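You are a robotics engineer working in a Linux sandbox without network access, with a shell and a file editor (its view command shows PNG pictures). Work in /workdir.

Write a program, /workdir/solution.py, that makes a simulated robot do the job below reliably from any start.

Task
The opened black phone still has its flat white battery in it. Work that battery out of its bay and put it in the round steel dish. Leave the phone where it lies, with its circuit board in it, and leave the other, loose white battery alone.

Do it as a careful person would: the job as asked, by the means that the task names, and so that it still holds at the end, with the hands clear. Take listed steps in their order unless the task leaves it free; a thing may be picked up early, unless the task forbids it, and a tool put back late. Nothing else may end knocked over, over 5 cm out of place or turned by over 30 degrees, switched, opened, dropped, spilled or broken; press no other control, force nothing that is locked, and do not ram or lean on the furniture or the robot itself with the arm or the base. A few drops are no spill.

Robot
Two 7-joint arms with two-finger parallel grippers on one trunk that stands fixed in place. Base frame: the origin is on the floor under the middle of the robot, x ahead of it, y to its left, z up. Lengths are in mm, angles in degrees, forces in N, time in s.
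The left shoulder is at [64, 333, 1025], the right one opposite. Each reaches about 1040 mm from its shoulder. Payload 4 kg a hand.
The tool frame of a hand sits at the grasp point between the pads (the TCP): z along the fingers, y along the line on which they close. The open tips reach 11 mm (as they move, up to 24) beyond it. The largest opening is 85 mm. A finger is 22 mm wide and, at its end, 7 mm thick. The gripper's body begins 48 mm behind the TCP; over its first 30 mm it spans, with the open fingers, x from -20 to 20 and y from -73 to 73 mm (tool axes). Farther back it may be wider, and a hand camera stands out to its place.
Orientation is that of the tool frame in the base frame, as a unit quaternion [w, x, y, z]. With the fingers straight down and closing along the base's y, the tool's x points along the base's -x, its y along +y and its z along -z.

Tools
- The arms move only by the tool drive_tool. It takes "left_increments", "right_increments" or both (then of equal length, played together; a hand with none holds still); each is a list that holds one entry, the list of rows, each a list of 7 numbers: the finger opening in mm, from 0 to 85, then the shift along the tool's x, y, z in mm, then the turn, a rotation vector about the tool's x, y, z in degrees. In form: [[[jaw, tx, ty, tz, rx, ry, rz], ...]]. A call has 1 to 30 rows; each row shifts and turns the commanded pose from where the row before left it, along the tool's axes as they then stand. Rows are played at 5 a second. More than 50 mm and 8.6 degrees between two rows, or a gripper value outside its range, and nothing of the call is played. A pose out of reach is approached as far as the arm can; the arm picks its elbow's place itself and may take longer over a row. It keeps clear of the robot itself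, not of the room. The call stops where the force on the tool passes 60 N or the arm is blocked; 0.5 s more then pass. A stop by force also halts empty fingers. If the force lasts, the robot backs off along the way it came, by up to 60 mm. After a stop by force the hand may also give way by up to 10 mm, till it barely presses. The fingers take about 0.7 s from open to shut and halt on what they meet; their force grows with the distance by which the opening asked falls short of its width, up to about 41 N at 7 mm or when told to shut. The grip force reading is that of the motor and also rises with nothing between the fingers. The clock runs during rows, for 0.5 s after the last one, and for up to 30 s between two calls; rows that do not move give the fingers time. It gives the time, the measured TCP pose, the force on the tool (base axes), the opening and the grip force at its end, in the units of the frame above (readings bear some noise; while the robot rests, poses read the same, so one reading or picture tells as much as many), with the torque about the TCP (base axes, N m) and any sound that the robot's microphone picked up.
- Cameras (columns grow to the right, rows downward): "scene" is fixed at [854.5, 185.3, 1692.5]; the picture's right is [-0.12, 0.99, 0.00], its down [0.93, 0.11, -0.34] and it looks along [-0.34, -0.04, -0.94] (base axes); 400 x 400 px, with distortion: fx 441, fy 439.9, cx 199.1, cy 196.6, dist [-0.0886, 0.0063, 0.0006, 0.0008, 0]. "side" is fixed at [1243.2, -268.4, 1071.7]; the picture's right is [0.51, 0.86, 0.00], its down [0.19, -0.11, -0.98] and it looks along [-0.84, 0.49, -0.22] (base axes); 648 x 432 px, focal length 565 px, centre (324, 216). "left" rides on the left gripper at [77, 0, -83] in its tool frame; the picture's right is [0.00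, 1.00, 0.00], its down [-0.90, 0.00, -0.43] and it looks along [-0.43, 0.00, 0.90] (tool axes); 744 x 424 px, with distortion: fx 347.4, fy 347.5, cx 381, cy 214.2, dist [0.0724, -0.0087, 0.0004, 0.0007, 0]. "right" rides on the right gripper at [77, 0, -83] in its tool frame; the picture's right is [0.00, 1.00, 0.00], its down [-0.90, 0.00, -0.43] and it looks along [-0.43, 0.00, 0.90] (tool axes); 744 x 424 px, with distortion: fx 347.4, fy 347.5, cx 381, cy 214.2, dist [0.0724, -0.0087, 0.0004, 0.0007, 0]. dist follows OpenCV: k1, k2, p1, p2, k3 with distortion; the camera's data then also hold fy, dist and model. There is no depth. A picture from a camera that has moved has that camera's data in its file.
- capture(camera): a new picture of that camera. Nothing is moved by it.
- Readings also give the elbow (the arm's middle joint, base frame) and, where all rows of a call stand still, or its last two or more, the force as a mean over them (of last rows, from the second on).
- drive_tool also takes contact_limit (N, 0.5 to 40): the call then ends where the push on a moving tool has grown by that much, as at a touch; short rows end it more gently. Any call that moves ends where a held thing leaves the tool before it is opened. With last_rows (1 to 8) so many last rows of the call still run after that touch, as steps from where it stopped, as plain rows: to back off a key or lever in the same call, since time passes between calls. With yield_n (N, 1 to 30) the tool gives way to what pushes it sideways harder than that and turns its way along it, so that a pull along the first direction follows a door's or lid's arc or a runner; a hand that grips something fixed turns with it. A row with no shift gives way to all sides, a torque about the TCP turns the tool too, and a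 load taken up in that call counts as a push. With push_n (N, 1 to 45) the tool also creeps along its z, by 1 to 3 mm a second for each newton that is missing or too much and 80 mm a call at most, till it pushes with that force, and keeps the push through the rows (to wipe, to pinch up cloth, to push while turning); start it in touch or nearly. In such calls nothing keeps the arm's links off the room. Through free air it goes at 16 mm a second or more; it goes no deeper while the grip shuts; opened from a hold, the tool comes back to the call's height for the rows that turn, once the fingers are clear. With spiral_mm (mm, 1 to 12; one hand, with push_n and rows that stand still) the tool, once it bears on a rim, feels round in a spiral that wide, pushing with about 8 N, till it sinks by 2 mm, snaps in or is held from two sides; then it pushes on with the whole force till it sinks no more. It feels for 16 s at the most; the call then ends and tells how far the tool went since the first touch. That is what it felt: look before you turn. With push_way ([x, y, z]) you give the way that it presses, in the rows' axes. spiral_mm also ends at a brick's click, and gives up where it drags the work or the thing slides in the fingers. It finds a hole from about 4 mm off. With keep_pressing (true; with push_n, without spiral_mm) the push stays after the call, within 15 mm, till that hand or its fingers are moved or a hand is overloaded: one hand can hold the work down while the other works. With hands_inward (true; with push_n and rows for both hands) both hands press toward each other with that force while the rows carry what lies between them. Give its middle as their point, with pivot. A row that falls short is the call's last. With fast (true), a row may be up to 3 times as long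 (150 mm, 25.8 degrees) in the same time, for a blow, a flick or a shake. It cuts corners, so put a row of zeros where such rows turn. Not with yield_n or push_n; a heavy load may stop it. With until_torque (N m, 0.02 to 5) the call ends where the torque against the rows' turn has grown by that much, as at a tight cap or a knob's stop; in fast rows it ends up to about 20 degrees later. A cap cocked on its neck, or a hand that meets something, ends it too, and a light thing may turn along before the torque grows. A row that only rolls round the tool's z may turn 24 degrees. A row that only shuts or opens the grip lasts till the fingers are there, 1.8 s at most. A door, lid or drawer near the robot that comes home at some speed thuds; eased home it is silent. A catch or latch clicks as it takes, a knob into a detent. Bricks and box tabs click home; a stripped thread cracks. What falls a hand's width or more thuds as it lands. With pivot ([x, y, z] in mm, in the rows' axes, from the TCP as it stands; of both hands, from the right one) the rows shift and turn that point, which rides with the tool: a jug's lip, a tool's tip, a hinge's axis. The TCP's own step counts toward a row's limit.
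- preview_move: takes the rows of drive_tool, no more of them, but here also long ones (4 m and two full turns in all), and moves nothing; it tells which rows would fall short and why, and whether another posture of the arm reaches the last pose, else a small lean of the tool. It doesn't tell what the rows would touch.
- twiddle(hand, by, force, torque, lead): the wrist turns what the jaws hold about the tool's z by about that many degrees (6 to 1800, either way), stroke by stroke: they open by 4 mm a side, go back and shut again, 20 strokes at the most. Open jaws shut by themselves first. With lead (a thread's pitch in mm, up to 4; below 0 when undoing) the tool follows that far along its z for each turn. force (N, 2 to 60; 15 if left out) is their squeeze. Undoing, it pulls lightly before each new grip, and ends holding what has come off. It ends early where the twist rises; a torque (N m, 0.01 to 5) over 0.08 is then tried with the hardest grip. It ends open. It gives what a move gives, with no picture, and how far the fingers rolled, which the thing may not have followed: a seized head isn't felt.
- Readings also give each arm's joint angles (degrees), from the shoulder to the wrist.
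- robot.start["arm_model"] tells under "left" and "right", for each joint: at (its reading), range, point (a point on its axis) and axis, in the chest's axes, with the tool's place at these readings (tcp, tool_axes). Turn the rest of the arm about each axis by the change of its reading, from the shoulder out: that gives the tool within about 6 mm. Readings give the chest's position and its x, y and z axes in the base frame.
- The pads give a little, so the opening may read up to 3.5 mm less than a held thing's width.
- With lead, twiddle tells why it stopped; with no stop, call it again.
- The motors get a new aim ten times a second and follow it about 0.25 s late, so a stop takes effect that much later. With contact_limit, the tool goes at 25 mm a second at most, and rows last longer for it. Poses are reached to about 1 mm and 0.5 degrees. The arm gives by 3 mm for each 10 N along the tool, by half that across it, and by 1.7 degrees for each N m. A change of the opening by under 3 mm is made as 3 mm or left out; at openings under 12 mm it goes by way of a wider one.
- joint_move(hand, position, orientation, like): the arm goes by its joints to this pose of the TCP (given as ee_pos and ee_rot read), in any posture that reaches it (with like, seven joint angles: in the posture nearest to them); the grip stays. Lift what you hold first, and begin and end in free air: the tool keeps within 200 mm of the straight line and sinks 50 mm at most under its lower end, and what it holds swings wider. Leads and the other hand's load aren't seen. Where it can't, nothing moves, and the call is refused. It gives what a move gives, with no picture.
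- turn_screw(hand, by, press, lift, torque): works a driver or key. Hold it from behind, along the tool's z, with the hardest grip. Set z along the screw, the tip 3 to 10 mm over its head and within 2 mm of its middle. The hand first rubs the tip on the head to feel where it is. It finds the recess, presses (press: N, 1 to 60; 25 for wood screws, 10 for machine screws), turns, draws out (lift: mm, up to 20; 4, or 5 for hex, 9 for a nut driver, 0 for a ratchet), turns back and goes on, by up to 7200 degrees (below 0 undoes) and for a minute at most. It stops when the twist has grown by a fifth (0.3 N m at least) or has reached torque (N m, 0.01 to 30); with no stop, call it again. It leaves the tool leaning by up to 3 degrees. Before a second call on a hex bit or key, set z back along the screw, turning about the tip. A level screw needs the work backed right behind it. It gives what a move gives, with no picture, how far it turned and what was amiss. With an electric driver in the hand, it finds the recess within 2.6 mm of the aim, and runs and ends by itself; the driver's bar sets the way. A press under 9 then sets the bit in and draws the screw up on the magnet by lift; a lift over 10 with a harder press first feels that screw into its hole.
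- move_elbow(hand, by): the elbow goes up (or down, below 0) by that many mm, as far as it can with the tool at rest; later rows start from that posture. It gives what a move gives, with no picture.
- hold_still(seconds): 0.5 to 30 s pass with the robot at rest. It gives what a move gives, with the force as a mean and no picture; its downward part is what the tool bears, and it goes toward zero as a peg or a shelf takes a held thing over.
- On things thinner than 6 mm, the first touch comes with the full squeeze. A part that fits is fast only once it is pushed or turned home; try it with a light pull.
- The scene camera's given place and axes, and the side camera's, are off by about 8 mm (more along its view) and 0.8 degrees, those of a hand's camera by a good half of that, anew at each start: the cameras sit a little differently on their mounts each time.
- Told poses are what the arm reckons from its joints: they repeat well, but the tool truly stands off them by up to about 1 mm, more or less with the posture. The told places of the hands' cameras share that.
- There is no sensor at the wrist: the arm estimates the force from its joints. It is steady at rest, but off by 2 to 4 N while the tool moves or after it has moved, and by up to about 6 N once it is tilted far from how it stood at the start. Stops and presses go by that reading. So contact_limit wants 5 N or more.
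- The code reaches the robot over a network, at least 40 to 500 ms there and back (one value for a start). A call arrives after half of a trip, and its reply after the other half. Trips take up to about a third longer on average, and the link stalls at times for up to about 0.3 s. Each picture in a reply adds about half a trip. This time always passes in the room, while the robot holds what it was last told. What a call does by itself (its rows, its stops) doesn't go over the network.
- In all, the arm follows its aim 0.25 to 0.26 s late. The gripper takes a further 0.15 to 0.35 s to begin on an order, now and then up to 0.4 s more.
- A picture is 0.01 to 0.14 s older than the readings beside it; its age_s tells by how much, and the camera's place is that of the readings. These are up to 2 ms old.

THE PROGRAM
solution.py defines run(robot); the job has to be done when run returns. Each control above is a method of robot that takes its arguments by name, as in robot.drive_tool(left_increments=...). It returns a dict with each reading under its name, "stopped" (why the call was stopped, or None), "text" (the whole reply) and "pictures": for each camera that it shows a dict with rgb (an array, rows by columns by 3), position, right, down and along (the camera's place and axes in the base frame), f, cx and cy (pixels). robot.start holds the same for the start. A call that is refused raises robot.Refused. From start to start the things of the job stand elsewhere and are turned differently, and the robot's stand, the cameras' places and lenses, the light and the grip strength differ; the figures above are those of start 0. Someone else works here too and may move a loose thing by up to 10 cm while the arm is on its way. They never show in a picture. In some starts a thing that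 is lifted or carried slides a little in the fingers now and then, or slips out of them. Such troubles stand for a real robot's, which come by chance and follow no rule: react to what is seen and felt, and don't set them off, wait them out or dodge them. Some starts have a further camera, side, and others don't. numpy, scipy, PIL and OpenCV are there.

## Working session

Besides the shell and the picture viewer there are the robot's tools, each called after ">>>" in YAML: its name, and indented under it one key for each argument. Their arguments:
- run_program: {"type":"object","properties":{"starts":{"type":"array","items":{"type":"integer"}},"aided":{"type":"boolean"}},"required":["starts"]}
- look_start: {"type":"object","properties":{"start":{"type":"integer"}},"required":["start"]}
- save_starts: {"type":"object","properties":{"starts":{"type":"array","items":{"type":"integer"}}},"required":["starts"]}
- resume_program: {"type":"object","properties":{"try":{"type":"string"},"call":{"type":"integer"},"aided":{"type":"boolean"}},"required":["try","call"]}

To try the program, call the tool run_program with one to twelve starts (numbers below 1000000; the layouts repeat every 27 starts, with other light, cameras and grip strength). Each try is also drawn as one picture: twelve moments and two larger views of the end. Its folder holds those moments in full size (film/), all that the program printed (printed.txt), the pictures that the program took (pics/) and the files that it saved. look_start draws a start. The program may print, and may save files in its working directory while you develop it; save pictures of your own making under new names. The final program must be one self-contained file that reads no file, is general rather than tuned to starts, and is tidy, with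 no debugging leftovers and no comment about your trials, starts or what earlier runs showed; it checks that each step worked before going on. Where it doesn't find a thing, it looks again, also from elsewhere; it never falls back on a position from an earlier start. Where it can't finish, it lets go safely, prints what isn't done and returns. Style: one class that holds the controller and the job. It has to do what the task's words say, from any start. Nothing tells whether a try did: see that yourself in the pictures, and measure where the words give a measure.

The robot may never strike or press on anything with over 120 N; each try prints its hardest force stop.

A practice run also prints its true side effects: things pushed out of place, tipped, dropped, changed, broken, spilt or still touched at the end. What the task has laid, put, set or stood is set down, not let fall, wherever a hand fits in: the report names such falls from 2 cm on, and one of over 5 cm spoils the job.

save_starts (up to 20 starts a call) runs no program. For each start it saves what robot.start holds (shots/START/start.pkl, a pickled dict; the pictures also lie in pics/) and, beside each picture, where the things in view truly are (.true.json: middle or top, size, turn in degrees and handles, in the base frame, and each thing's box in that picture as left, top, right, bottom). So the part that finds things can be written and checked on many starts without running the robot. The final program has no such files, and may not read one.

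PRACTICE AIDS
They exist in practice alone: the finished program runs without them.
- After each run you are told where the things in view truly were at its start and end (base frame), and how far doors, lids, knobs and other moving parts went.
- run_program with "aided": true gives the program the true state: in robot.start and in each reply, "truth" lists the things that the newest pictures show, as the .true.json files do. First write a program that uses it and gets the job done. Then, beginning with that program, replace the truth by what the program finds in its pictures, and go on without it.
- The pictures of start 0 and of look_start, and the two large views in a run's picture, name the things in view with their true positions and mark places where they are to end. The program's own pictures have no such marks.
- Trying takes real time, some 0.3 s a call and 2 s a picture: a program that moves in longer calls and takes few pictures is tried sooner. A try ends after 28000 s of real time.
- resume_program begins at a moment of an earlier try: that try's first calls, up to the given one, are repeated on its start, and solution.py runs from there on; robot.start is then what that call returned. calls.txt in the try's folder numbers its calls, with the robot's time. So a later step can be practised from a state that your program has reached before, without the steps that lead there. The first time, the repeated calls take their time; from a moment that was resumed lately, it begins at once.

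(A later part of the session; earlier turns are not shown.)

```bash
cd /workdir; ls runs/004_start25/pics; cut -c1-600 runs/004_start25/printed.txt; cat > dev/mont.py <<'E'
import sys,cv2,numpy as np
out=sys.argv[1];cols=int(sys.argv[2]);fs=sys.argv[3:]
ims=[]
for f in fs:
    im=cv2.imread(f);h,w=im.shape[:2];s=min(744/w,424/h);im=cv2.resize(im,None,fx=s,fy=s)
    c=np.zeros((424,744,3),np.uint8);c[:im.shape[0],:im.shape[1]]=im[:424,:744];cv2.putText(c,'/'.join(f.split('/')[-3:]),(3,14),0,0.5,(0,255,255),1);ims.append(c)
while len(ims)%cols: ims.append(ims[0]*0)
cv2.imwrite(out,np.vstack([np.hstack(ims[i:i+cols]) for i in range(0,len(ims),cols)]))
E
python3 dev/mont.py view/a.png 2 $(ls runs/004_start25/pics/*.png | grep -v 000_ | head -6);python3 dev/mont.py view/b.png 2 $(ls runs/004_start25/pics/*.png | grep -v 000_ | tail -6)
```

```text
000_left.json
000_left.png
000_right.json
000_right.png
000_scene.json
000_scene.png
000_side.json
000_side.png
002_right.json
002_right.png
004_right.json
004_right.png
006_right.json
006_right.png
009_right.json
009_right.png
011_right.json
011_right.png
014_right.json
014_right.png
016_right.json
016_right.png
018_right.json
018_right.png
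022_right.json
022_right.png
023_side.json
023_side.png
026_right.json
026_right.png
027_side.json
027_side.png
['right_ee_pos: [673.2, -183.7, 866.2]', 'right_ee_rot: [-0.002, 0.0, 1.0, -0.001]', 'right_contact_force: [0.3, 1.4, 0.2]', 'right_torque: [-0.33, -0.03, 0.19]', 'right_finger_gap: 85.2', 'right_grip_force: 0.2', 'right_joint angles: [-4.7, 61.5, -50.7, 55.3, 43.8, 79.5, 144.3]', 'right_elbow: [426.0, -368.1, 1230.0]', "right joints allow a turn about the tool's z of: [360.0, -40.0]"]
['right_ee_pos: [673.0, -181.0, 797.3]', 'right_ee_rot: [0.0, 0.0, 1.0, -0.001]', 'right_contact_force: [1.3, 1.0, 0.0]', 'right_torque: [-0.16, 0.32, 0.19]', 'right_finger_gap: 85.2', 'right_grip_force: 0.1', 'right_joint angles: [-5.2, 66.3, -49.9, 59.6, 47.4, 72.3, 141.3]', 'right_elbow: [440.9, -372.1, 1198.2]', "right joints allow a turn about the tool's z of: [360.0, -40.0]"]
['right_ee_pos: [702.6, -233.2, 789.5]', 'right_ee_rot: [0.0, 0.0, 1.0, 0.004]', 'right_contact_force: [0.7, 1.2, -0.8]', 'right_torque: [-0.46, 0.07, 0.13]', 'right_finger_gap: 85.2', 'right_grip_force: 0.1', 'right_joint angles: [-8.7, 68.9, -49.7, 53.8, 47.3, 73.8, 149.0]', 'right_elbow: [444.8, -397.0, 1181.0]', "right joints allow a turn about the tool's z of: [360.0, -30.0]"]
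['right_ee_pos: [703.5, -134.5, 788.1]', 'right_ee_rot: [0.001, 0.001, 1.0, -0.002]', 'right_contact_force: [0.5, -0.3, -0.1]', 'right_torque: [0.12, 0.12, 0.09]', 'right_finger_gap: 85.2', 'right_grip_force: 0.1', 'right_joint angles: [3.0, 71.2, -47.8, 45.5, 46.3, 76.9, 144.1]', 'right_elbow: [457.1, -317.1, 1164.8]', "right joints allow a turn about the tool's z of: [350.0, -30.0]"]
['right_ee_pos: [693.9, -171.2, 790.7]', 'right_ee_rot: [-0.131, 0.0, 0.991, 0.001]', 'right_contact_force: [1.2, 0.8, 0.2]', 'right_torque: [-0.16, 0.14, 0.16]', 'right_finger_gap: 85.2', 'right_grip_force: 0.0', 'right_joint angles: [11.1, 84.2, -46.9, 5.1, 42.5, 106.8, 164.5]', 'right_elbow: [471.9, -257.0, 1072.0]', 'right hand out of reach, approached as far as the arm can: row 3 (row 3: joint 4 at its end (1 is at the shoulder); short by 11.0 mm and 5.0 degrees)', "right joints allow a turn about the tool's z of: [340.0, -10.0]"]
['right_ee_pos: [685.2, -176.2, 797.3]', 'right_ee_rot: [-0.085, -0.263, 0.961, 0.0]', 'right_contact_force: [0.6, 2.2, 0.7]', 'right_torque: [-0.42, 0.03, 0.12]', 'right_finger_gap: 85.2', 'right_grip_force: 0.0', 'right_joint angles: [0.7, 87.6, -102.1, 34.2, 95.3, 107.9, 175.3]', 'right_elbow: [480.1, -337.8, 1048.0]', 'right hand out of reach, approached as far as the arm can: row 5 (row 5: joint 7 at its end (1 is at the shoulder); short by 2.0 mm and 6.0 degrees)', "right joints allow a turn about the tool's z of: [350.0, 0.0]"]
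['right_ee_pos: [685.2, -178.2, 797.4]', 'right_ee_rot: [-0.085, -0.267, 0.96, 0.0]', 'right_contact_force: [1.1, 2.1, 1.1]', 'right_torque: [-0.37, 0.15, 0.1]', 'right_finger_gap: 85.2', 'right_grip_force: 0.0', 'right_joint angles: [0.5, 87.6, -101.9, 34.4, 95.2, 107.9, 175.8]', 'right_elbow: [479.9, -338.9, 1049.0]', 'right hand out of reach, approached as far as the arm can: row 1 (row 1: joint 7 at its end (1 is at the shoulder); short by 6.0 mm and 6.0 degrees)', "right joints allow a turn about the tool's z of: [350.0, 0.0]"]
['right_ee_pos: [684.1, -178.3, 796.2]', 'right_ee_rot: [-0.081, -0.272, 0.959, -0.002]', 'right_contact_force: [1.7, 1.7, 1.2]', 'right_torque: [-0.29, 0.24, 0.11]', 'right_finger_gap: 85.2', 'right_grip_force: 0.0', 'right_joint angles: [-0.1, 87.8, -101.9, 36.3, 95.2, 107.6, 175.1]', 'right_elbow: [479.9, -343.9, 1047.1]', 'right hand out of reach, approached as far as the arm can: row 1 (row 1: joint 7 at its end (1 is at the shoulder); short by 6.0 mm and 6.0 degrees)', "right joints allow a turn about the tool's z of: [350.0, 0.0]"]
['right_ee_pos: [672.3, -182.1, 807.2]', 'right_ee_rot: [0.0, 0.0, 1.0, 0.003]', 'right_contact_force: [1.1, 1.0, -1.8]', 'right_torque: [-0.16, 0.14, -0.05]', 'right_finger_gap: 85.2', 'right_grip_force: 0.0', 'right_joint angles: [-10.1, 87.5, -101.4, 59.3, 93.4, 100.9, 130.9]', 'right_elbow: [471.0, -416.0, 1050.0]', "right joints allow a turn about the tool's z of: [300.0, -40.0]"]
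['right_ee_pos: [662.6, -183.4, 792.1]', 'right_ee_rot: [0.382, 0.001, 0.924, 0.0]', 'right_contact_force: [2.2, 1.7, 0.7]', 'right_torque: [-0.37, 0.2, -0.15]', 'right_finger_gap: 85.2', 'right_grip_force: 0.0', 'right_joint angles: [-22.0, 93.3, -88.3, 112.2, 138.6, 90.0, 89.5]', 'right_elbow: [446.1, -498.2, 1007.1]', "right joints allow a turn about the tool's z of: [300.0, -190.0]"]
['right_ee_pos: [663.6, -183.9, 793.6]', 'right_ee_rot: [0.384, 0.0, 0.923, 0.0]', 'right_contact_force: [1.5, 0.8, 3.2]', 'right_torque: [-0.49, 0.08, -0.21]', 'right_finger_gap: 0.0', 'right_grip_force: 25.3', 'right_joint angles: [-21.9, 93.1, -88.2, 112.2, 138.7, 89.9, 89.4]', 'right_elbow: [446.1, -497.8, 1008.0]', "right joints allow a turn about the tool's z of: [300.0, -190.0]"]
```

View /workdir/view/a.png

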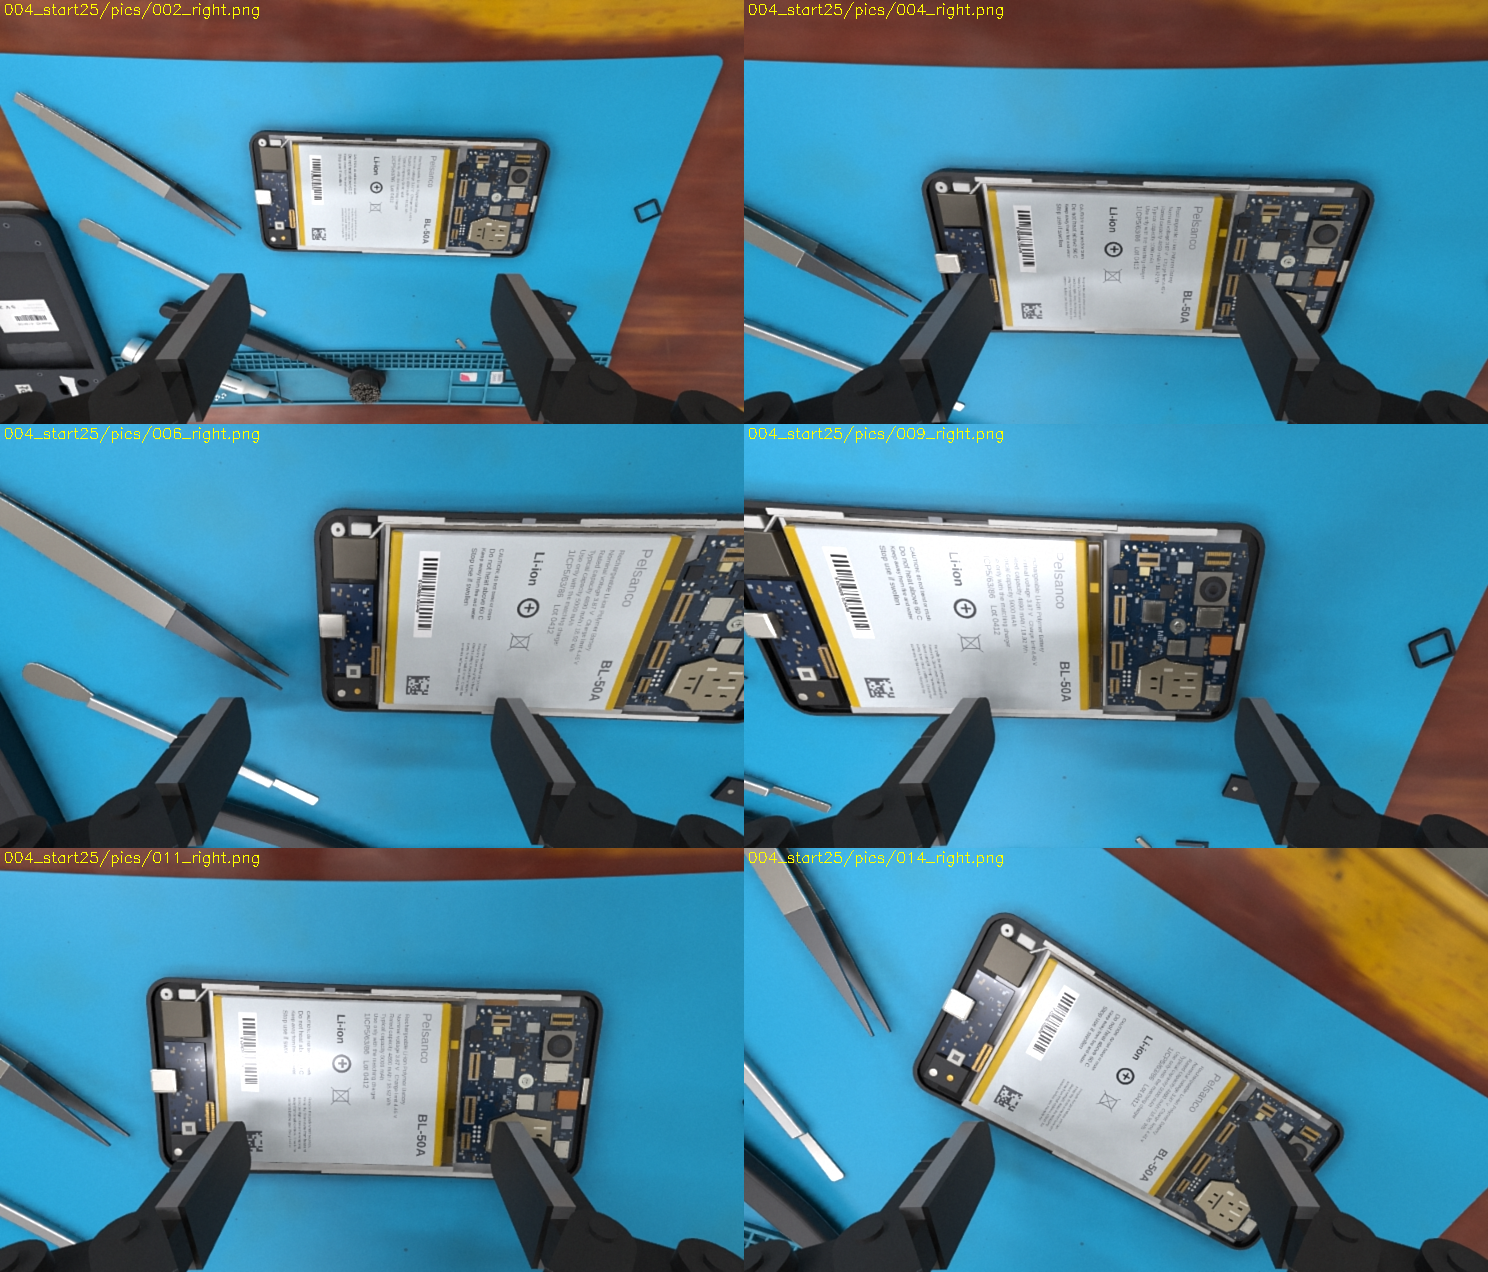

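View /workdir/view/b.png

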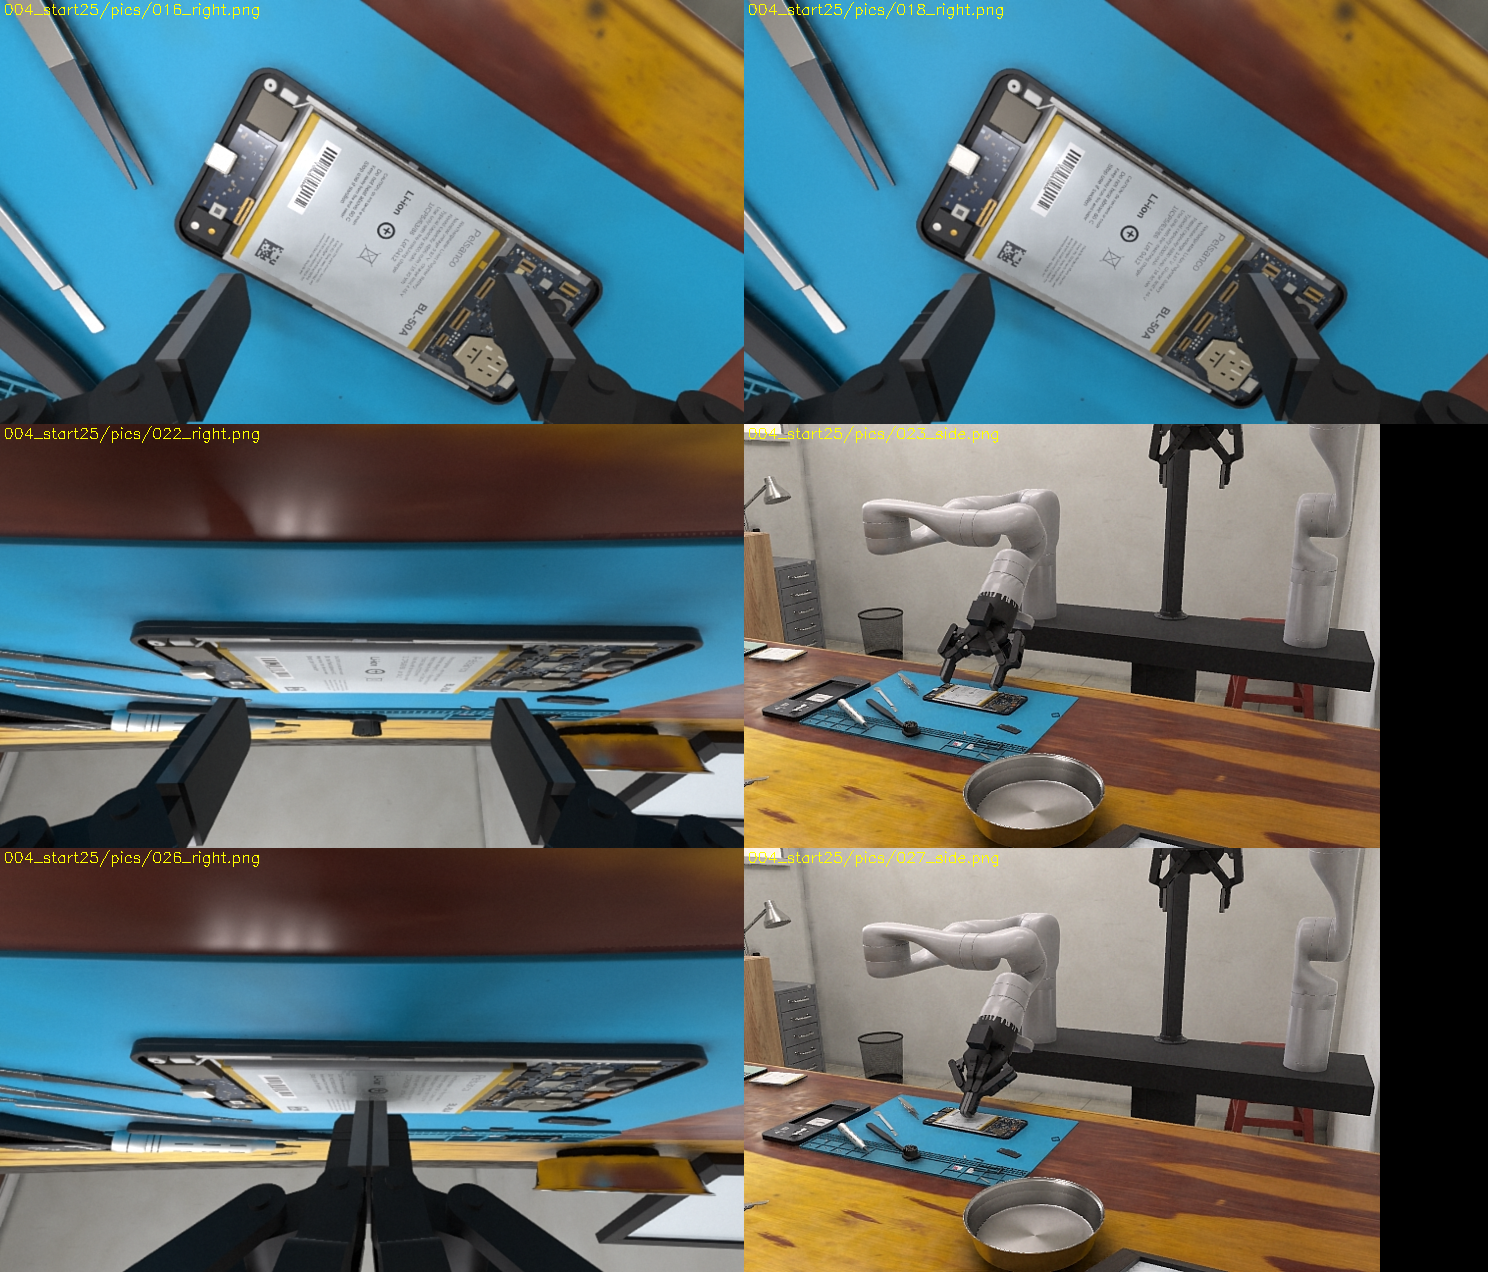

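```bash
cd /workdir; cat > dev/geo.py <<'E'
import json,cv2,numpy as np
def load(f):
    c=json.load(open(f[:-4]+'.json'));c['rgb']=cv2.imread(f)[:,:,::-1].copy();return c
def proj(c,P):
    P=np.asarray(P,float);d=P-np.array(c['position'])
    z=d@np.array(c['along']);x=d@np.array(c['right'])/z;y=d@np.array(c['down'])/z
    k=c.get('dist',[0]*5);r2=x*x+y*y;g=1+k[0]*r2+k[1]*r2*r2+k[4]*r2**3
    xd=x*g+2*k[2]*x*y+k[3]*(r2+2*x*x);yd=y*g+k[2]*(r2+2*y*y)+2*k[3]*x*y
    return np.stack([c['f']*xd+c['cx'],c.get('fy',c['f'])*yd+c['cy']],-1)
def ortho(c,ctr,yaw,z,w,h,ppm):
    # columns along u (yaw), rows along v=u rotated -90
    a=np.radians(yaw);u=np.array([np.cos(a),np.sin(a),0]);v=np.array([np.sin(a),-np.cos(a),0])
    U,V=np.meshgrid((np.arange(int(w*ppm))+.5)/ppm-w/2,(np.arange(int(h*ppm))+.5)/ppm-h/2)
    P=np.array([ctr[0],ctr[1],z])+U[...,None]*u+V[...,None]*v
    m=proj(c,P).astype(np.float32)
    return cv2.remap(c['rgb'],m[...,0],m[...,1],cv2.INTER_CUBIC)
E
cat > dev/z.py <<'E'
import sys;sys.path.insert(0,'dev')
from geo import *
for n,o in (('011','a'),('009','b'),('006','c')):
    c=load(f'runs/004_start25/pics/{n}_right.png')
    im=ortho(c,[673,-170],88,769,180,90,9)
    cv2.imwrite(f'view/{o}.png',im[:,:,::-1])
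im=cv2.imread('runs/004_start25/pics/022_right.png')[180:290,110:720]
cv2.imwrite('view/d.png',np.vstack([cv2.resize(im[:,:305],None,fx=5,fy=5,interpolation=cv2.INTER_CUBIC),cv2.resize(im[:,305:],None,fx=5,fy=5,interpolation=cv2.INTER_CUBIC)]))
E
python3 dev/z.py
```

```text
(no output)
```

View /workdir/view/a.png

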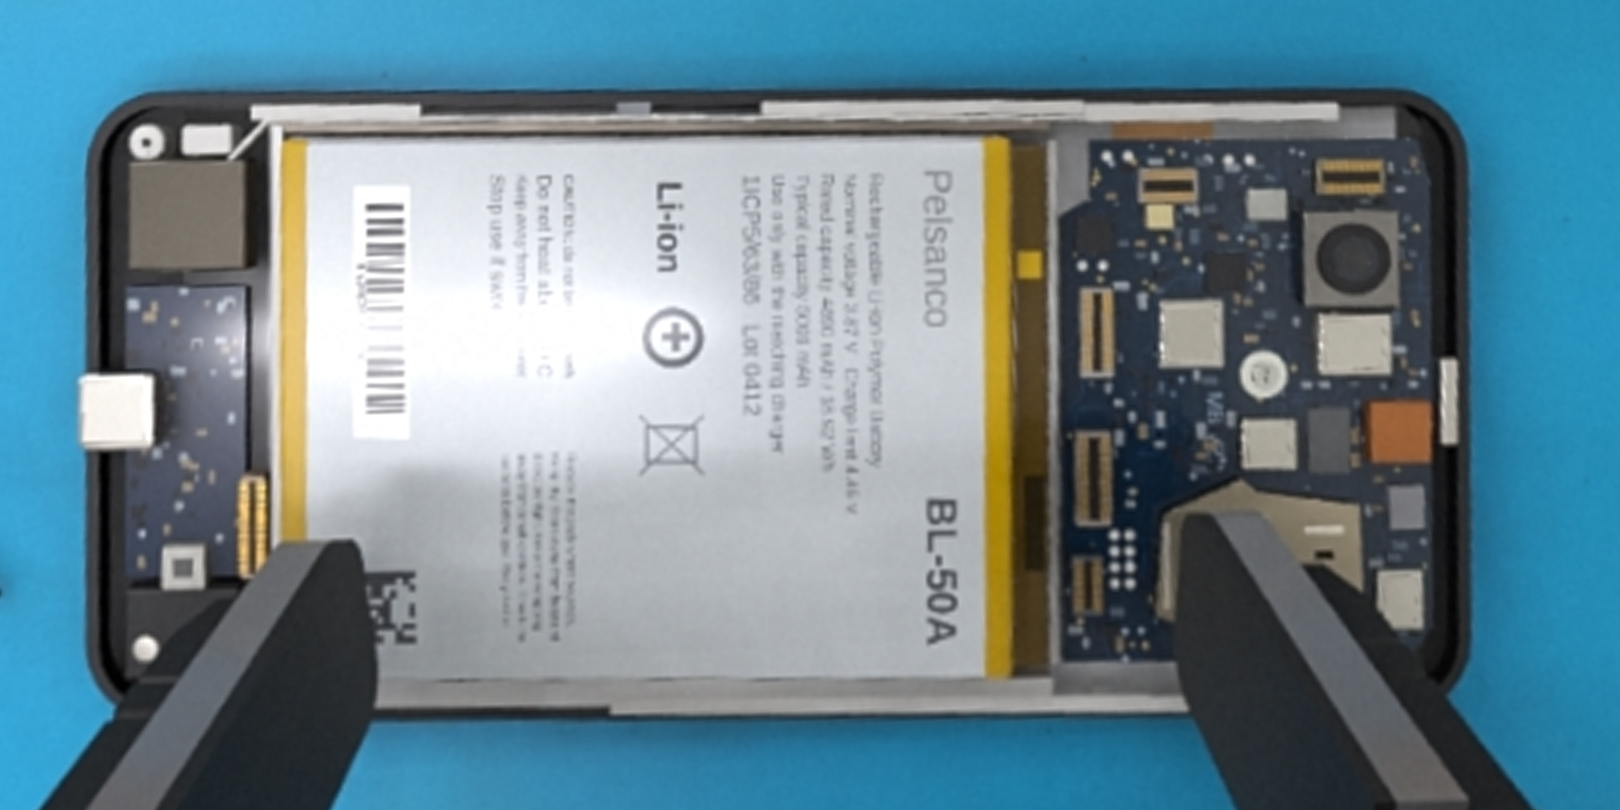

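View /workdir/view/b.png

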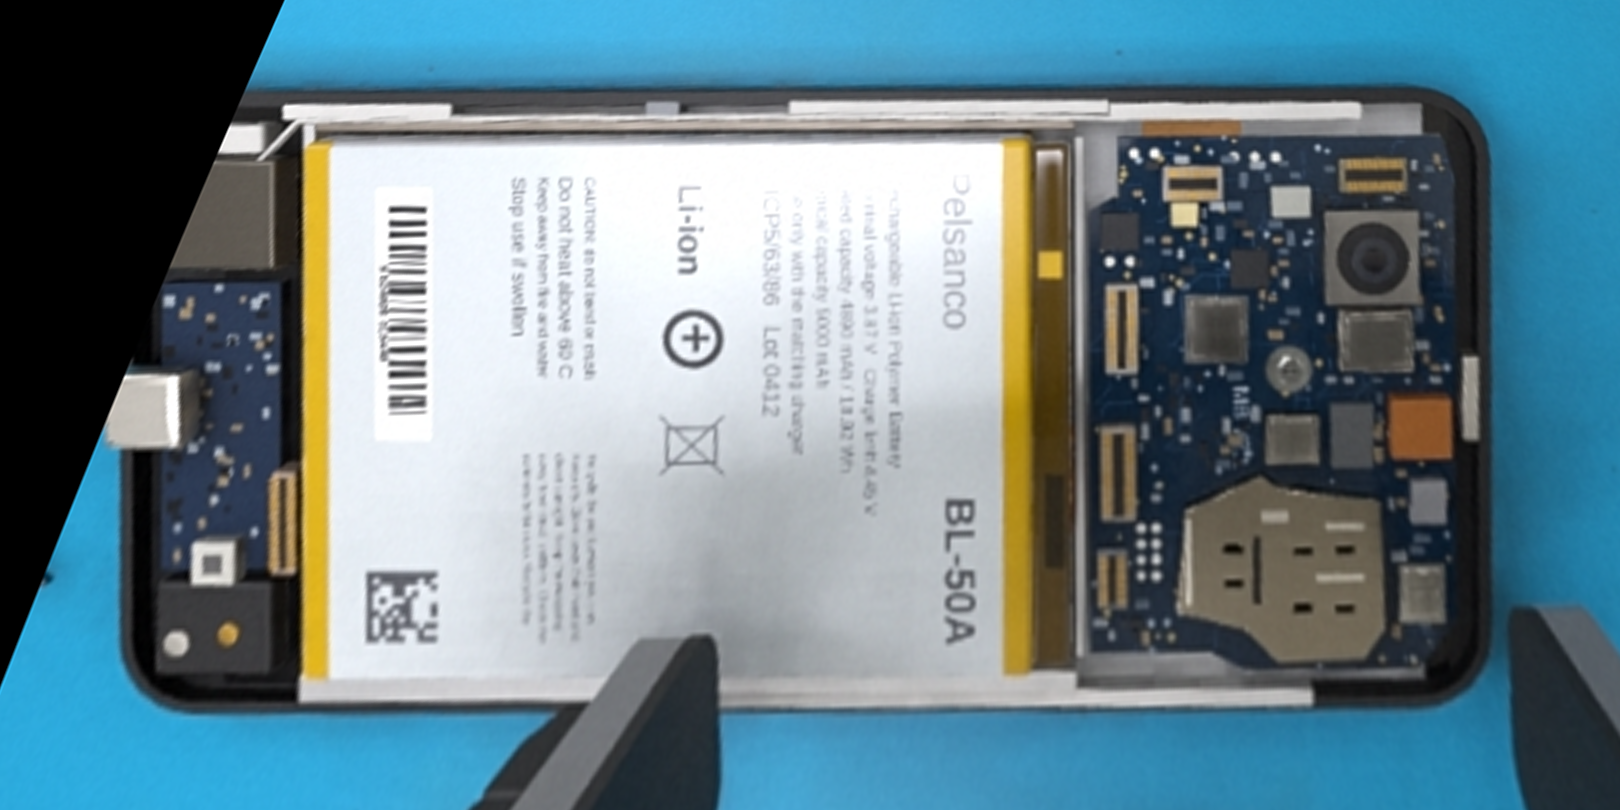

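View /workdir/view/d.png

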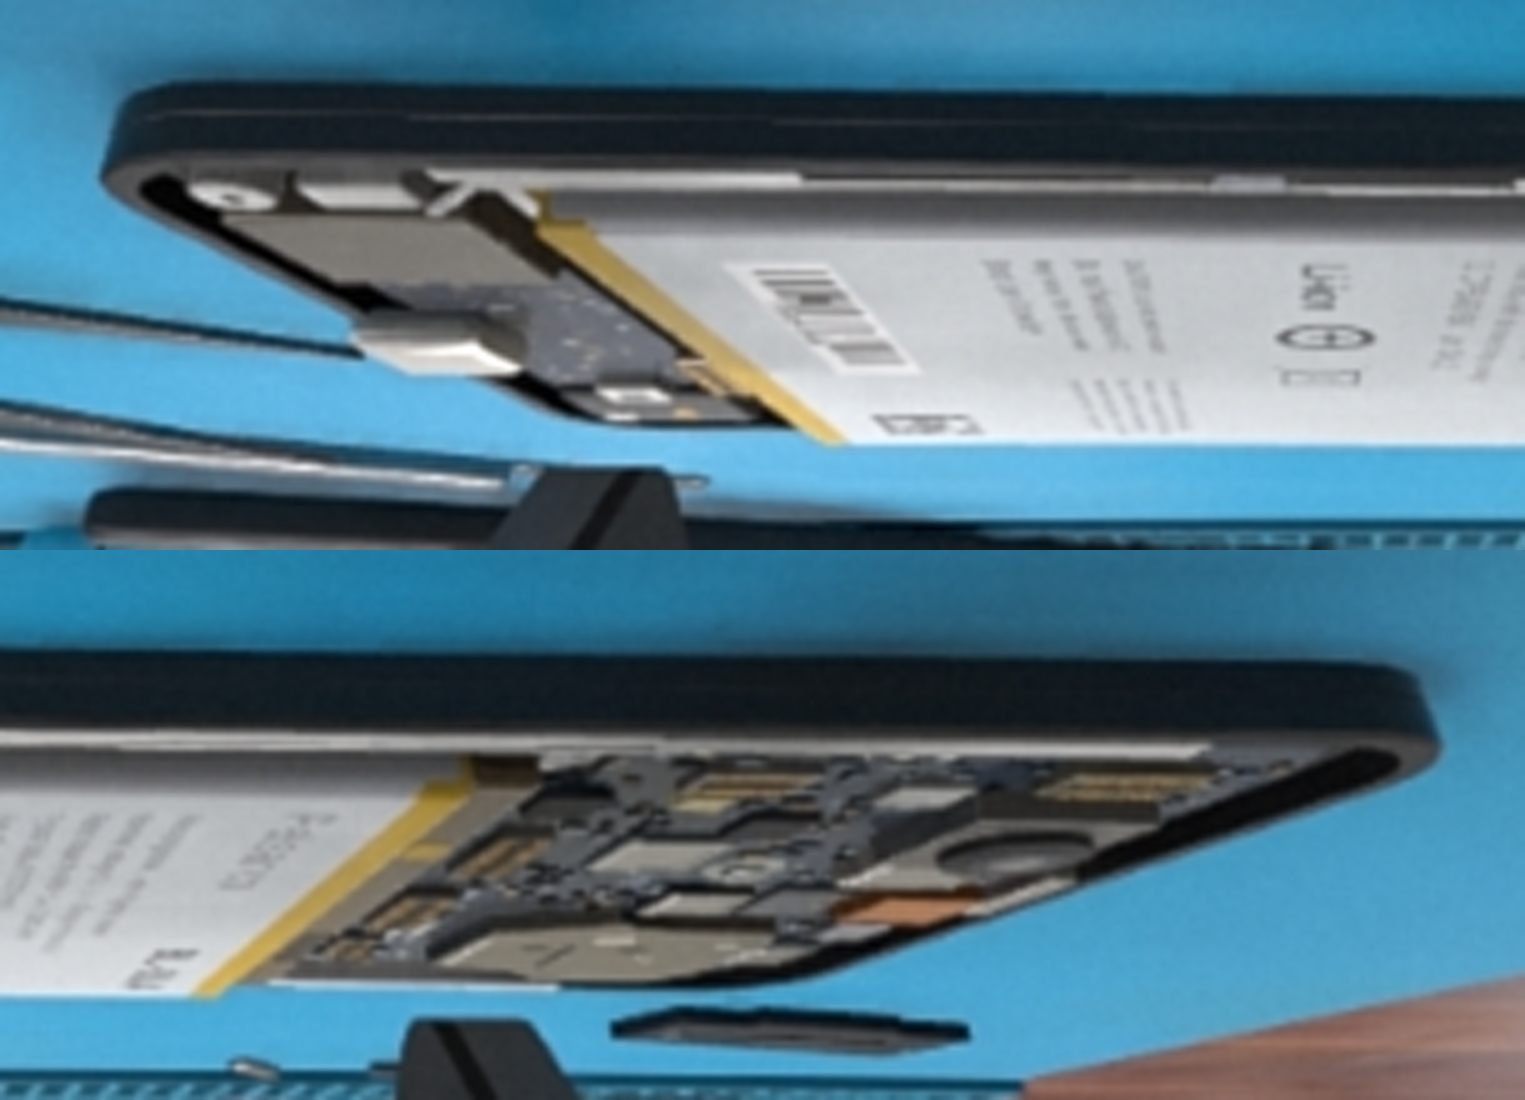

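```bash
cd /workdir; cat > dev/base.py <<'E'
import numpy as np
from scipy.spatial.transform import Rotation as R
def rot(q): return R.from_quat([q[1],q[2],q[3],q[0]])
DOWN=R.from_matrix(np.diag([-1.,1,-1]))
def Rz(a): return R.from_euler('z',a,degrees=True)
def Ry(a): return R.from_euler('y',a,degrees=True)
def Rx(a): return R.from_euler('x',a,degrees=True)
class C:
    def __init__(s,robot):
        s.r=robot; s.last=robot.start
    def pose(s,hand): return np.array(s.last[hand+'_ee_pos']),rot(s.last[hand+'_ee_rot'])
    def show(s,hand,tag=''):
        L=s.last;p,Rc=s.pose(hand)
        extra=[l for l in L['text'].split('\n') if not l.startswith(('left_','right_','chest','time')) and 'joints allow' not in l]
        print(tag,'t',L['time'],p,'eul',np.round((Rc*DOWN.inv()).as_euler('zyx',degrees=True),2),'F',L[hand+'_contact_force'],'T',L[hand+'_torque'],'gap',L[hand+'_finger_gap'],L[hand+'_grip_force'],L['stopped'],extra)
    def move(s,hand,p,Rt,jaw=85,step=40,still=0,tag='',**kw):
        p0,R0=s.pose(hand);p=np.array(p,float)
        rv=(R0.inv()*Rt).as_rotvec(degrees=True)
        n=int(max(1,np.ceil(np.linalg.norm(p-p0)/step),np.ceil(np.linalg.norm(rv)/8)))
        rows=[];Rc=R0
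        for i in range(n):
            rows.append([jaw,*Rc.inv().apply((p-p0)/n).tolist(),*(rv/n).tolist()]);Rc=Rc*R.from_rotvec(rv/n,degrees=True)
        rows+=[[jaw,0,0,0,0,0,0]]*still
        s.last=s.r.drive_tool(**{hand+'_increments':[rows]},**kw)
        s.show(hand,tag)
    def rel(s,hand,d,jaw,n=1,still=0,tag='',**kw):
        p0,R0=s.pose(hand)
        rows=[[jaw,*R0.inv().apply(np.array(d,float)/n).tolist(),0,0,0]]*n+[[jaw,0,0,0,0,0,0]]*still
        s.last=s.r.drive_tool(**{hand+'_increments':[rows]},**kw)
        s.show(hand,tag)
    def cap(s,cam):
        r=s.r.capture(camera=cam)
        for t in r.get('truth',[]):
            if t['name'] in('phone battery','opened phone','main board'): print('   ',t['name'],t['centre'],t['yaw'],t['tilt'],t['foot_top_z'])
        return r
def thing(r,name): return [t for t in r['truth'] if t['name']==name][0]
E
cat dev/base.py > solution.py; cat >> solution.py <<'E'
def run(robot):
    c=C(robot);h='right'
    B=np.array(thing(robot.start,'phone battery')['centre'])
    Rt=Rz(-92)*DOWN
    c.move(h,B+[0,0,100],Rt,70)
    c.move(h,B+[0,0,100],Rt,70)
    c.rel(h,[0,0,0],70)
    c.rel(h,[0,0,0],70)
    c.cap(h)
    c.move(h,B+[0,0,30],Rt,70)
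    c.move(h,B+[0,0,30],Rt,70,still=2)
    c.cap(h)
    c.rel(h,[0,0,-20],70,n=20,contact_limit=6,tag='touch')
    c.rel(h,[0,0,0],70,still=3)
    c.cap(h)
    c.rel(h,[0,0,0],55,still=3,tag='grip')
    c.cap(h)
    for i in range(6):
        c.rel(h,[0,0,2],55,still=2,tag='lift')
    c.cap(h)
    c.rel(h,[0,0,20],55,n=4,still=2,tag='lift')
    c.cap(h);c.cap('side')
E
```

```text
(no output)
```

>>> run_program:
  starts: [25]
  aided: true

```text
start 25: the program ran to its end; ended at 26 s after 23 calls; force stops 0; side effects: none; picture: runs/005_start25/film.png
truly, at the start (base frame, mm): phone battery middle [673.0, -183.0, 767.0], turned -92.0 degrees; steel parts dish middle [941.0, 60.0, 781.0], turned 92.0 degrees; camera gasket middle [682.0, -24.0, 763.0], turned -58.0 degrees; sprung arm of the tweezers middle [656.0, -314.0, 767.0], turned to 4.2 degrees (shut 4.0, open 0.0); steel tweezers middle [657.0, -312.0, 763.0], turned 52.0 degrees
truly, at the end (base frame, mm): phone battery middle [673.0, -183.0, 767.0], turned -92.0 degrees; steel parts dish middle [941.0, 60.0, 781.0], turned 92.0 degrees; opened phone middle [673.0, -170.0, 765.0], turned -92.0 degrees; repair mat middle [725.0, -192.0, 762.0], turned -90.0 degrees; main board middle [675.0, -115.0, 766.0], turned -92.0 degrees; board screw middle [672.0, -112.0, 764.0], turned -92.0 degrees; power key middle [787.0, -121.0, 763.0], turned -142.0 degrees; sprung arm of the tweezers middle [656.0, -315.0, 767.0], turned to 4.2 degrees (shut 4.0, open 0.0); cleaning brush middle [788.0, -250.0, 772.0], turned -118.0 degrees; pry tool middle [726.0, -307.0, 763.0], turned -126.0 degrees; steel tweezers middle [658.0, -312.0, 763.0], turned 52.0 degrees; speaker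 cover middle [753.0, -67.0, 763.0], turned -104.0 degrees; fingerprint sensor middle [789.0, -98.0, 763.0], turned -94.0 degrees; camera gasket middle [682.0, -24.0, 763.0], turned -58.0 degrees; sim card middle [820.0, -112.0, 762.0], turned -88.0 degrees; precision screwdriver middle [814.0, -290.0, 770.0], turned -120.0 degrees
truly, parts that move: sprung arm of the tweezers turns from 4 (shut) to 0 (open) degrees: 4.2 at the start, 4.2 to 4.2 on the way, 4.2 at the end; screwdriver swivel cap turns from 0 (shut) to 360 (open) degrees: -0 at the start, -0 to -0 on the way, -0 at the end
 T [-0.46, 0.03, 0.17] gap 70.3 0.0 stopped in row 19 (right hand): the force on the tool changed by as much as was asked; the commanded pose now lies on the row's line, as far along as the tool got ["stopped in row 19 (right hand): the force on the tool changed by as much as was asked; the commanded pose now lies on the row's line, as far along as the tool got"]
 t 13.9 [ 673.7 -182.9  783. ] eul [-91.94   0.    -0.16] F [0.5, 1.8, 2.4] T [-0.47, 0.03, 0.18] gap 70.3 0.2 None []
    phone battery [673.0, -183.0, 767.0] -92.0 0 [764.0, 769.0]
    opened phone [673.0, -170.0, 765.0] -92.0 0 [762.0, 769.0]
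    main board [675.0, -115.0, 766.0] -92.0 0 [764.0, 768.0]
grip t 16.1 [ 674.3 -182.4  788.9] eul [-9.251e+01 -4.100e-01  7.000e-02] F [0.0, 2.0, 9.9] T [-0.51, 0.21, 0.13] gap 55.6 1.9 None []
    phone battery [674.0, -183.0, 766.0] -92.0 0 [764.0, 769.0]
    opened phone [674.0, -170.0, 765.0] -92.0 0 [762.0, 769.0]
    main board [675.0, -115.0, 766.0] -92.0 0 [764.0, 768.0]
lift t 17.5 [ 674.3 -182.5  789. ] eul [-9.251e+01 -4.100e-01  7.000e-02] F [0.5, 2.4, 5.2] T [-0.47, 0.05, 0.11] gap 55.2 1.1 None []
lift t 18.7 [ 673.8 -182.9  789.1] eul [-9.243e+01 -3.200e-01 -1.000e-02] F [0.8, 2.3, 4.0] T [-0.45, 0.08, 0.11] gap 55.2 0.3 None []
lift t 19.9 [ 673.  -183.1  789.1] eul [-92.43  -0.16  -0.  ] F [0.2, 1.6, 1.2] T [-0.44, -0.04, 0.09] gap 54.8 0.1 None []
lift t 21.1 [ 673.  -183.2  790.1] eul [-9.243e+01 -3.200e-01 -1.000e-02] F [0.4, 1.7, -0.2] T [-0.47, 0.02, 0.08] gap 54.8 0.0 None []
lift t 22.3 [ 673.  -183.1  792.8] eul [-9.243e+01 -3.200e-01 -1.000e-02] F [-0.1, 1.2, -0.6] T [-0.43, -0.04, 0.0] gap 54.8 0.1 None []
lift t 23.5 [ 673.1 -183.2  794.7] eul [-9.243e+01 -3.200e-01 -1.000e-02] F [0.6, 1.1, -0.9] T [-0.35, 0.01, 0.07] gap 54.8 0.1 None []
    phone battery [673.0, -183.0, 767.0] -92.0 0 [764.0, 769.0]
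    opened phone [673.0, -170.0, 765.0] -92.0 0 [762.0, 769.0]
    main board [675.0, -115.0, 766.0] -92.0 0 [764.0, 768.0]
lift t 25.5 [ 673.  -183.1  814.7] eul [-9.243e+01 -3.200e-01 -1.000e-02] F [0.2, 1.0, -0.7] T [-0.37, 0.16, -0.02] gap 54.8 0.0 None []
    phone battery [673.0, -183.0, 767.0] -92.0 0 [764.0, 769.0]
    opened phone [673.0, -170.0, 765.0] -92.0 0 [762.0, 769.0]
    main board [675.0, -115.0, 766.0] -92.0 0 [764.0, 768.0]
    phone battery [673.0, -183.0, 767.0] -92.0 0 [764.0, 769.0]
    opened phone [673.0, -170.0, 765.0] -92.0 0 [762.0, 769.0]
    main board [675.0, -115.0, 766.0] -92.0 0 [764.0, 768.0]
```

```bash
cd /workdir; d=$(ls -d runs/* | tail -1); cat $d/printed.txt; python3 dev/mont.py view/a.png 2 $(ls $d/pics/*.png | grep -v 000_ | tail -6)
```

```text
 t 3.0 [ 673.2 -183.3  867.2] eul [-9.194e+01  8.000e-02 -8.000e-02] F [0.6, 1.4, -0.4] T [-0.4, 0.01, 0.08] gap 70.3 0.2 None []
 t 3.8 [ 673.3 -183.2  866.7] eul [-9.194e+01  8.000e-02 -8.000e-02] F [0.8, 0.4, -0.7] T [-0.3, 0.08, 0.11] gap 70.3 0.0 None []
 t 4.6 [ 673.2 -183.3  866.8] eul [-9.194e+01  8.000e-02 -8.000e-02] F [0.8, 0.3, -0.7] T [-0.29, 0.07, 0.11] gap 70.3 0.1 None []
 t 5.4 [ 673.2 -183.3  866.8] eul [-9.194e+01  8.000e-02 -8.000e-02] F [0.7, 0.4, -0.7] T [-0.29, 0.08, 0.11] gap 70.3 0.0 None []
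    phone battery [673.0, -183.0, 767.0] -92.0 0 [764.0, 769.0]
    opened phone [673.0, -170.0, 765.0] -92.0 0 [762.0, 769.0]
    main board [675.0, -115.0, 766.0] -92.0 0 [764.0, 768.0]
 t 6.8 [ 672.3 -182.1  796.7] eul [-9.194e+01  8.000e-02 -8.000e-02] F [0.1, 0.8, -0.3] T [-0.1, 0.05, 0.23] gap 70.3 0.0 None []
 t 8.0 [ 673.2 -182.8  797.2] eul [-9.194e+01  8.000e-02 -8.000e-02] F [-0.4, 0.5, -0.6] T [-0.18, -0.01, 0.09] gap 70.3 0.1 None []
    phone battery [673.0, -183.0, 767.0] -92.0 0 [764.0, 769.0]
    opened phone [673.0, -170.0, 765.0] -92.0 0 [762.0, 769.0]
    main board [675.0, -115.0, 766.0] -92.0 0 [764.0, 768.0]
touch t 12.5 [ 673.6 -182.9  783.1] eul [-91.94   0.    -0.16] F [0.1, 1.6, 2.7] T [-0.46, 0.03, 0.17] gap 70.3 0.0 stopped in row 19 (right hand): the force on the tool changed by as much as was asked; the commanded pose now lies on the row's line, as far along as the tool got ["stopped in row 19 (right hand): the force on the tool changed by as much as was asked; the commanded pose now lies on the row's line, as far along as the tool got"]
 t 13.9 [ 673.7 -182.9  783. ] eul [-91.94   0.    -0.16] F [0.5, 1.8, 2.4] T [-0.47, 0.03, 0.18] gap 70.3 0.2 None []
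    phone battery [673.0, -183.0, 767.0] -92.0 0 [764.0, 769.0]
    opened phone [673.0, -170.0, 765.0] -92.0 0 [762.0, 769.0]
    main board [675.0, -115.0, 766.0] -92.0 0 [764.0, 768.0]
grip t 16.1 [ 674.3 -182.4  788.9] eul [-9.251e+01 -4.100e-01  7.000e-02] F [0.0, 2.0, 9.9] T [-0.51, 0.21, 0.13] gap 55.6 1.9 None []
    phone battery [674.0, -183.0, 766.0] -92.0 0 [764.0, 769.0]
    opened phone [674.0, -170.0, 765.0] -92.0 0 [762.0, 769.0]
    main board [675.0, -115.0, 766.0] -92.0 0 [764.0, 768.0]
lift t 17.5 [ 674.3 -182.5  789. ] eul [-9.251e+01 -4.100e-01  7.000e-02] F [0.5, 2.4, 5.2] T [-0.47, 0.05, 0.11] gap 55.2 1.1 None []
lift t 18.7 [ 673.8 -182.9  789.1] eul [-9.243e+01 -3.200e-01 -1.000e-02] F [0.8, 2.3, 4.0] T [-0.45, 0.08, 0.11] gap 55.2 0.3 None []
lift t 19.9 [ 673.  -183.1  789.1] eul [-92.43  -0.16  -0.  ] F [0.2, 1.6, 1.2] T [-0.44, -0.04, 0.09] gap 54.8 0.1 None []
lift t 21.1 [ 673.  -183.2  790.1] eul [-9.243e+01 -3.200e-01 -1.000e-02] F [0.4, 1.7, -0.2] T [-0.47, 0.02, 0.08] gap 54.8 0.0 None []
lift t 22.3 [ 673.  -183.1  792.8] eul [-9.243e+01 -3.200e-01 -1.000e-02] F [-0.1, 1.2, -0.6] T [-0.43, -0.04, 0.0] gap 54.8 0.1 None []
lift t 23.5 [ 673.1 -183.2  794.7] eul [-9.243e+01 -3.200e-01 -1.000e-02] F [0.6, 1.1, -0.9] T [-0.35, 0.01, 0.07] gap 54.8 0.1 None []
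    phone battery [673.0, -183.0, 767.0] -92.0 0 [764.0, 769.0]
    opened phone [673.0, -170.0, 765.0] -92.0 0 [762.0, 769.0]
    main board [675.0, -115.0, 766.0] -92.0 0 [764.0, 768.0]
lift t 25.5 [ 673.  -183.1  814.7] eul [-9.243e+01 -3.200e-01 -1.000e-02] F [0.2, 1.0, -0.7] T [-0.37, 0.16, -0.02] gap 54.8 0.0 None []
    phone battery [673.0, -183.0, 767.0] -92.0 0 [764.0, 769.0]
    opened phone [673.0, -170.0, 765.0] -92.0 0 [762.0, 769.0]
    main board [675.0, -115.0, 766.0] -92.0 0 [764.0, 768.0]
    phone battery [673.0, -183.0, 767.0] -92.0 0 [764.0, 769.0]
    opened phone [673.0, -170.0, 765.0] -92.0 0 [762.0, 769.0]
    main board [675.0, -115.0, 766.0] -92.0 0 [764.0, 768.0]
```

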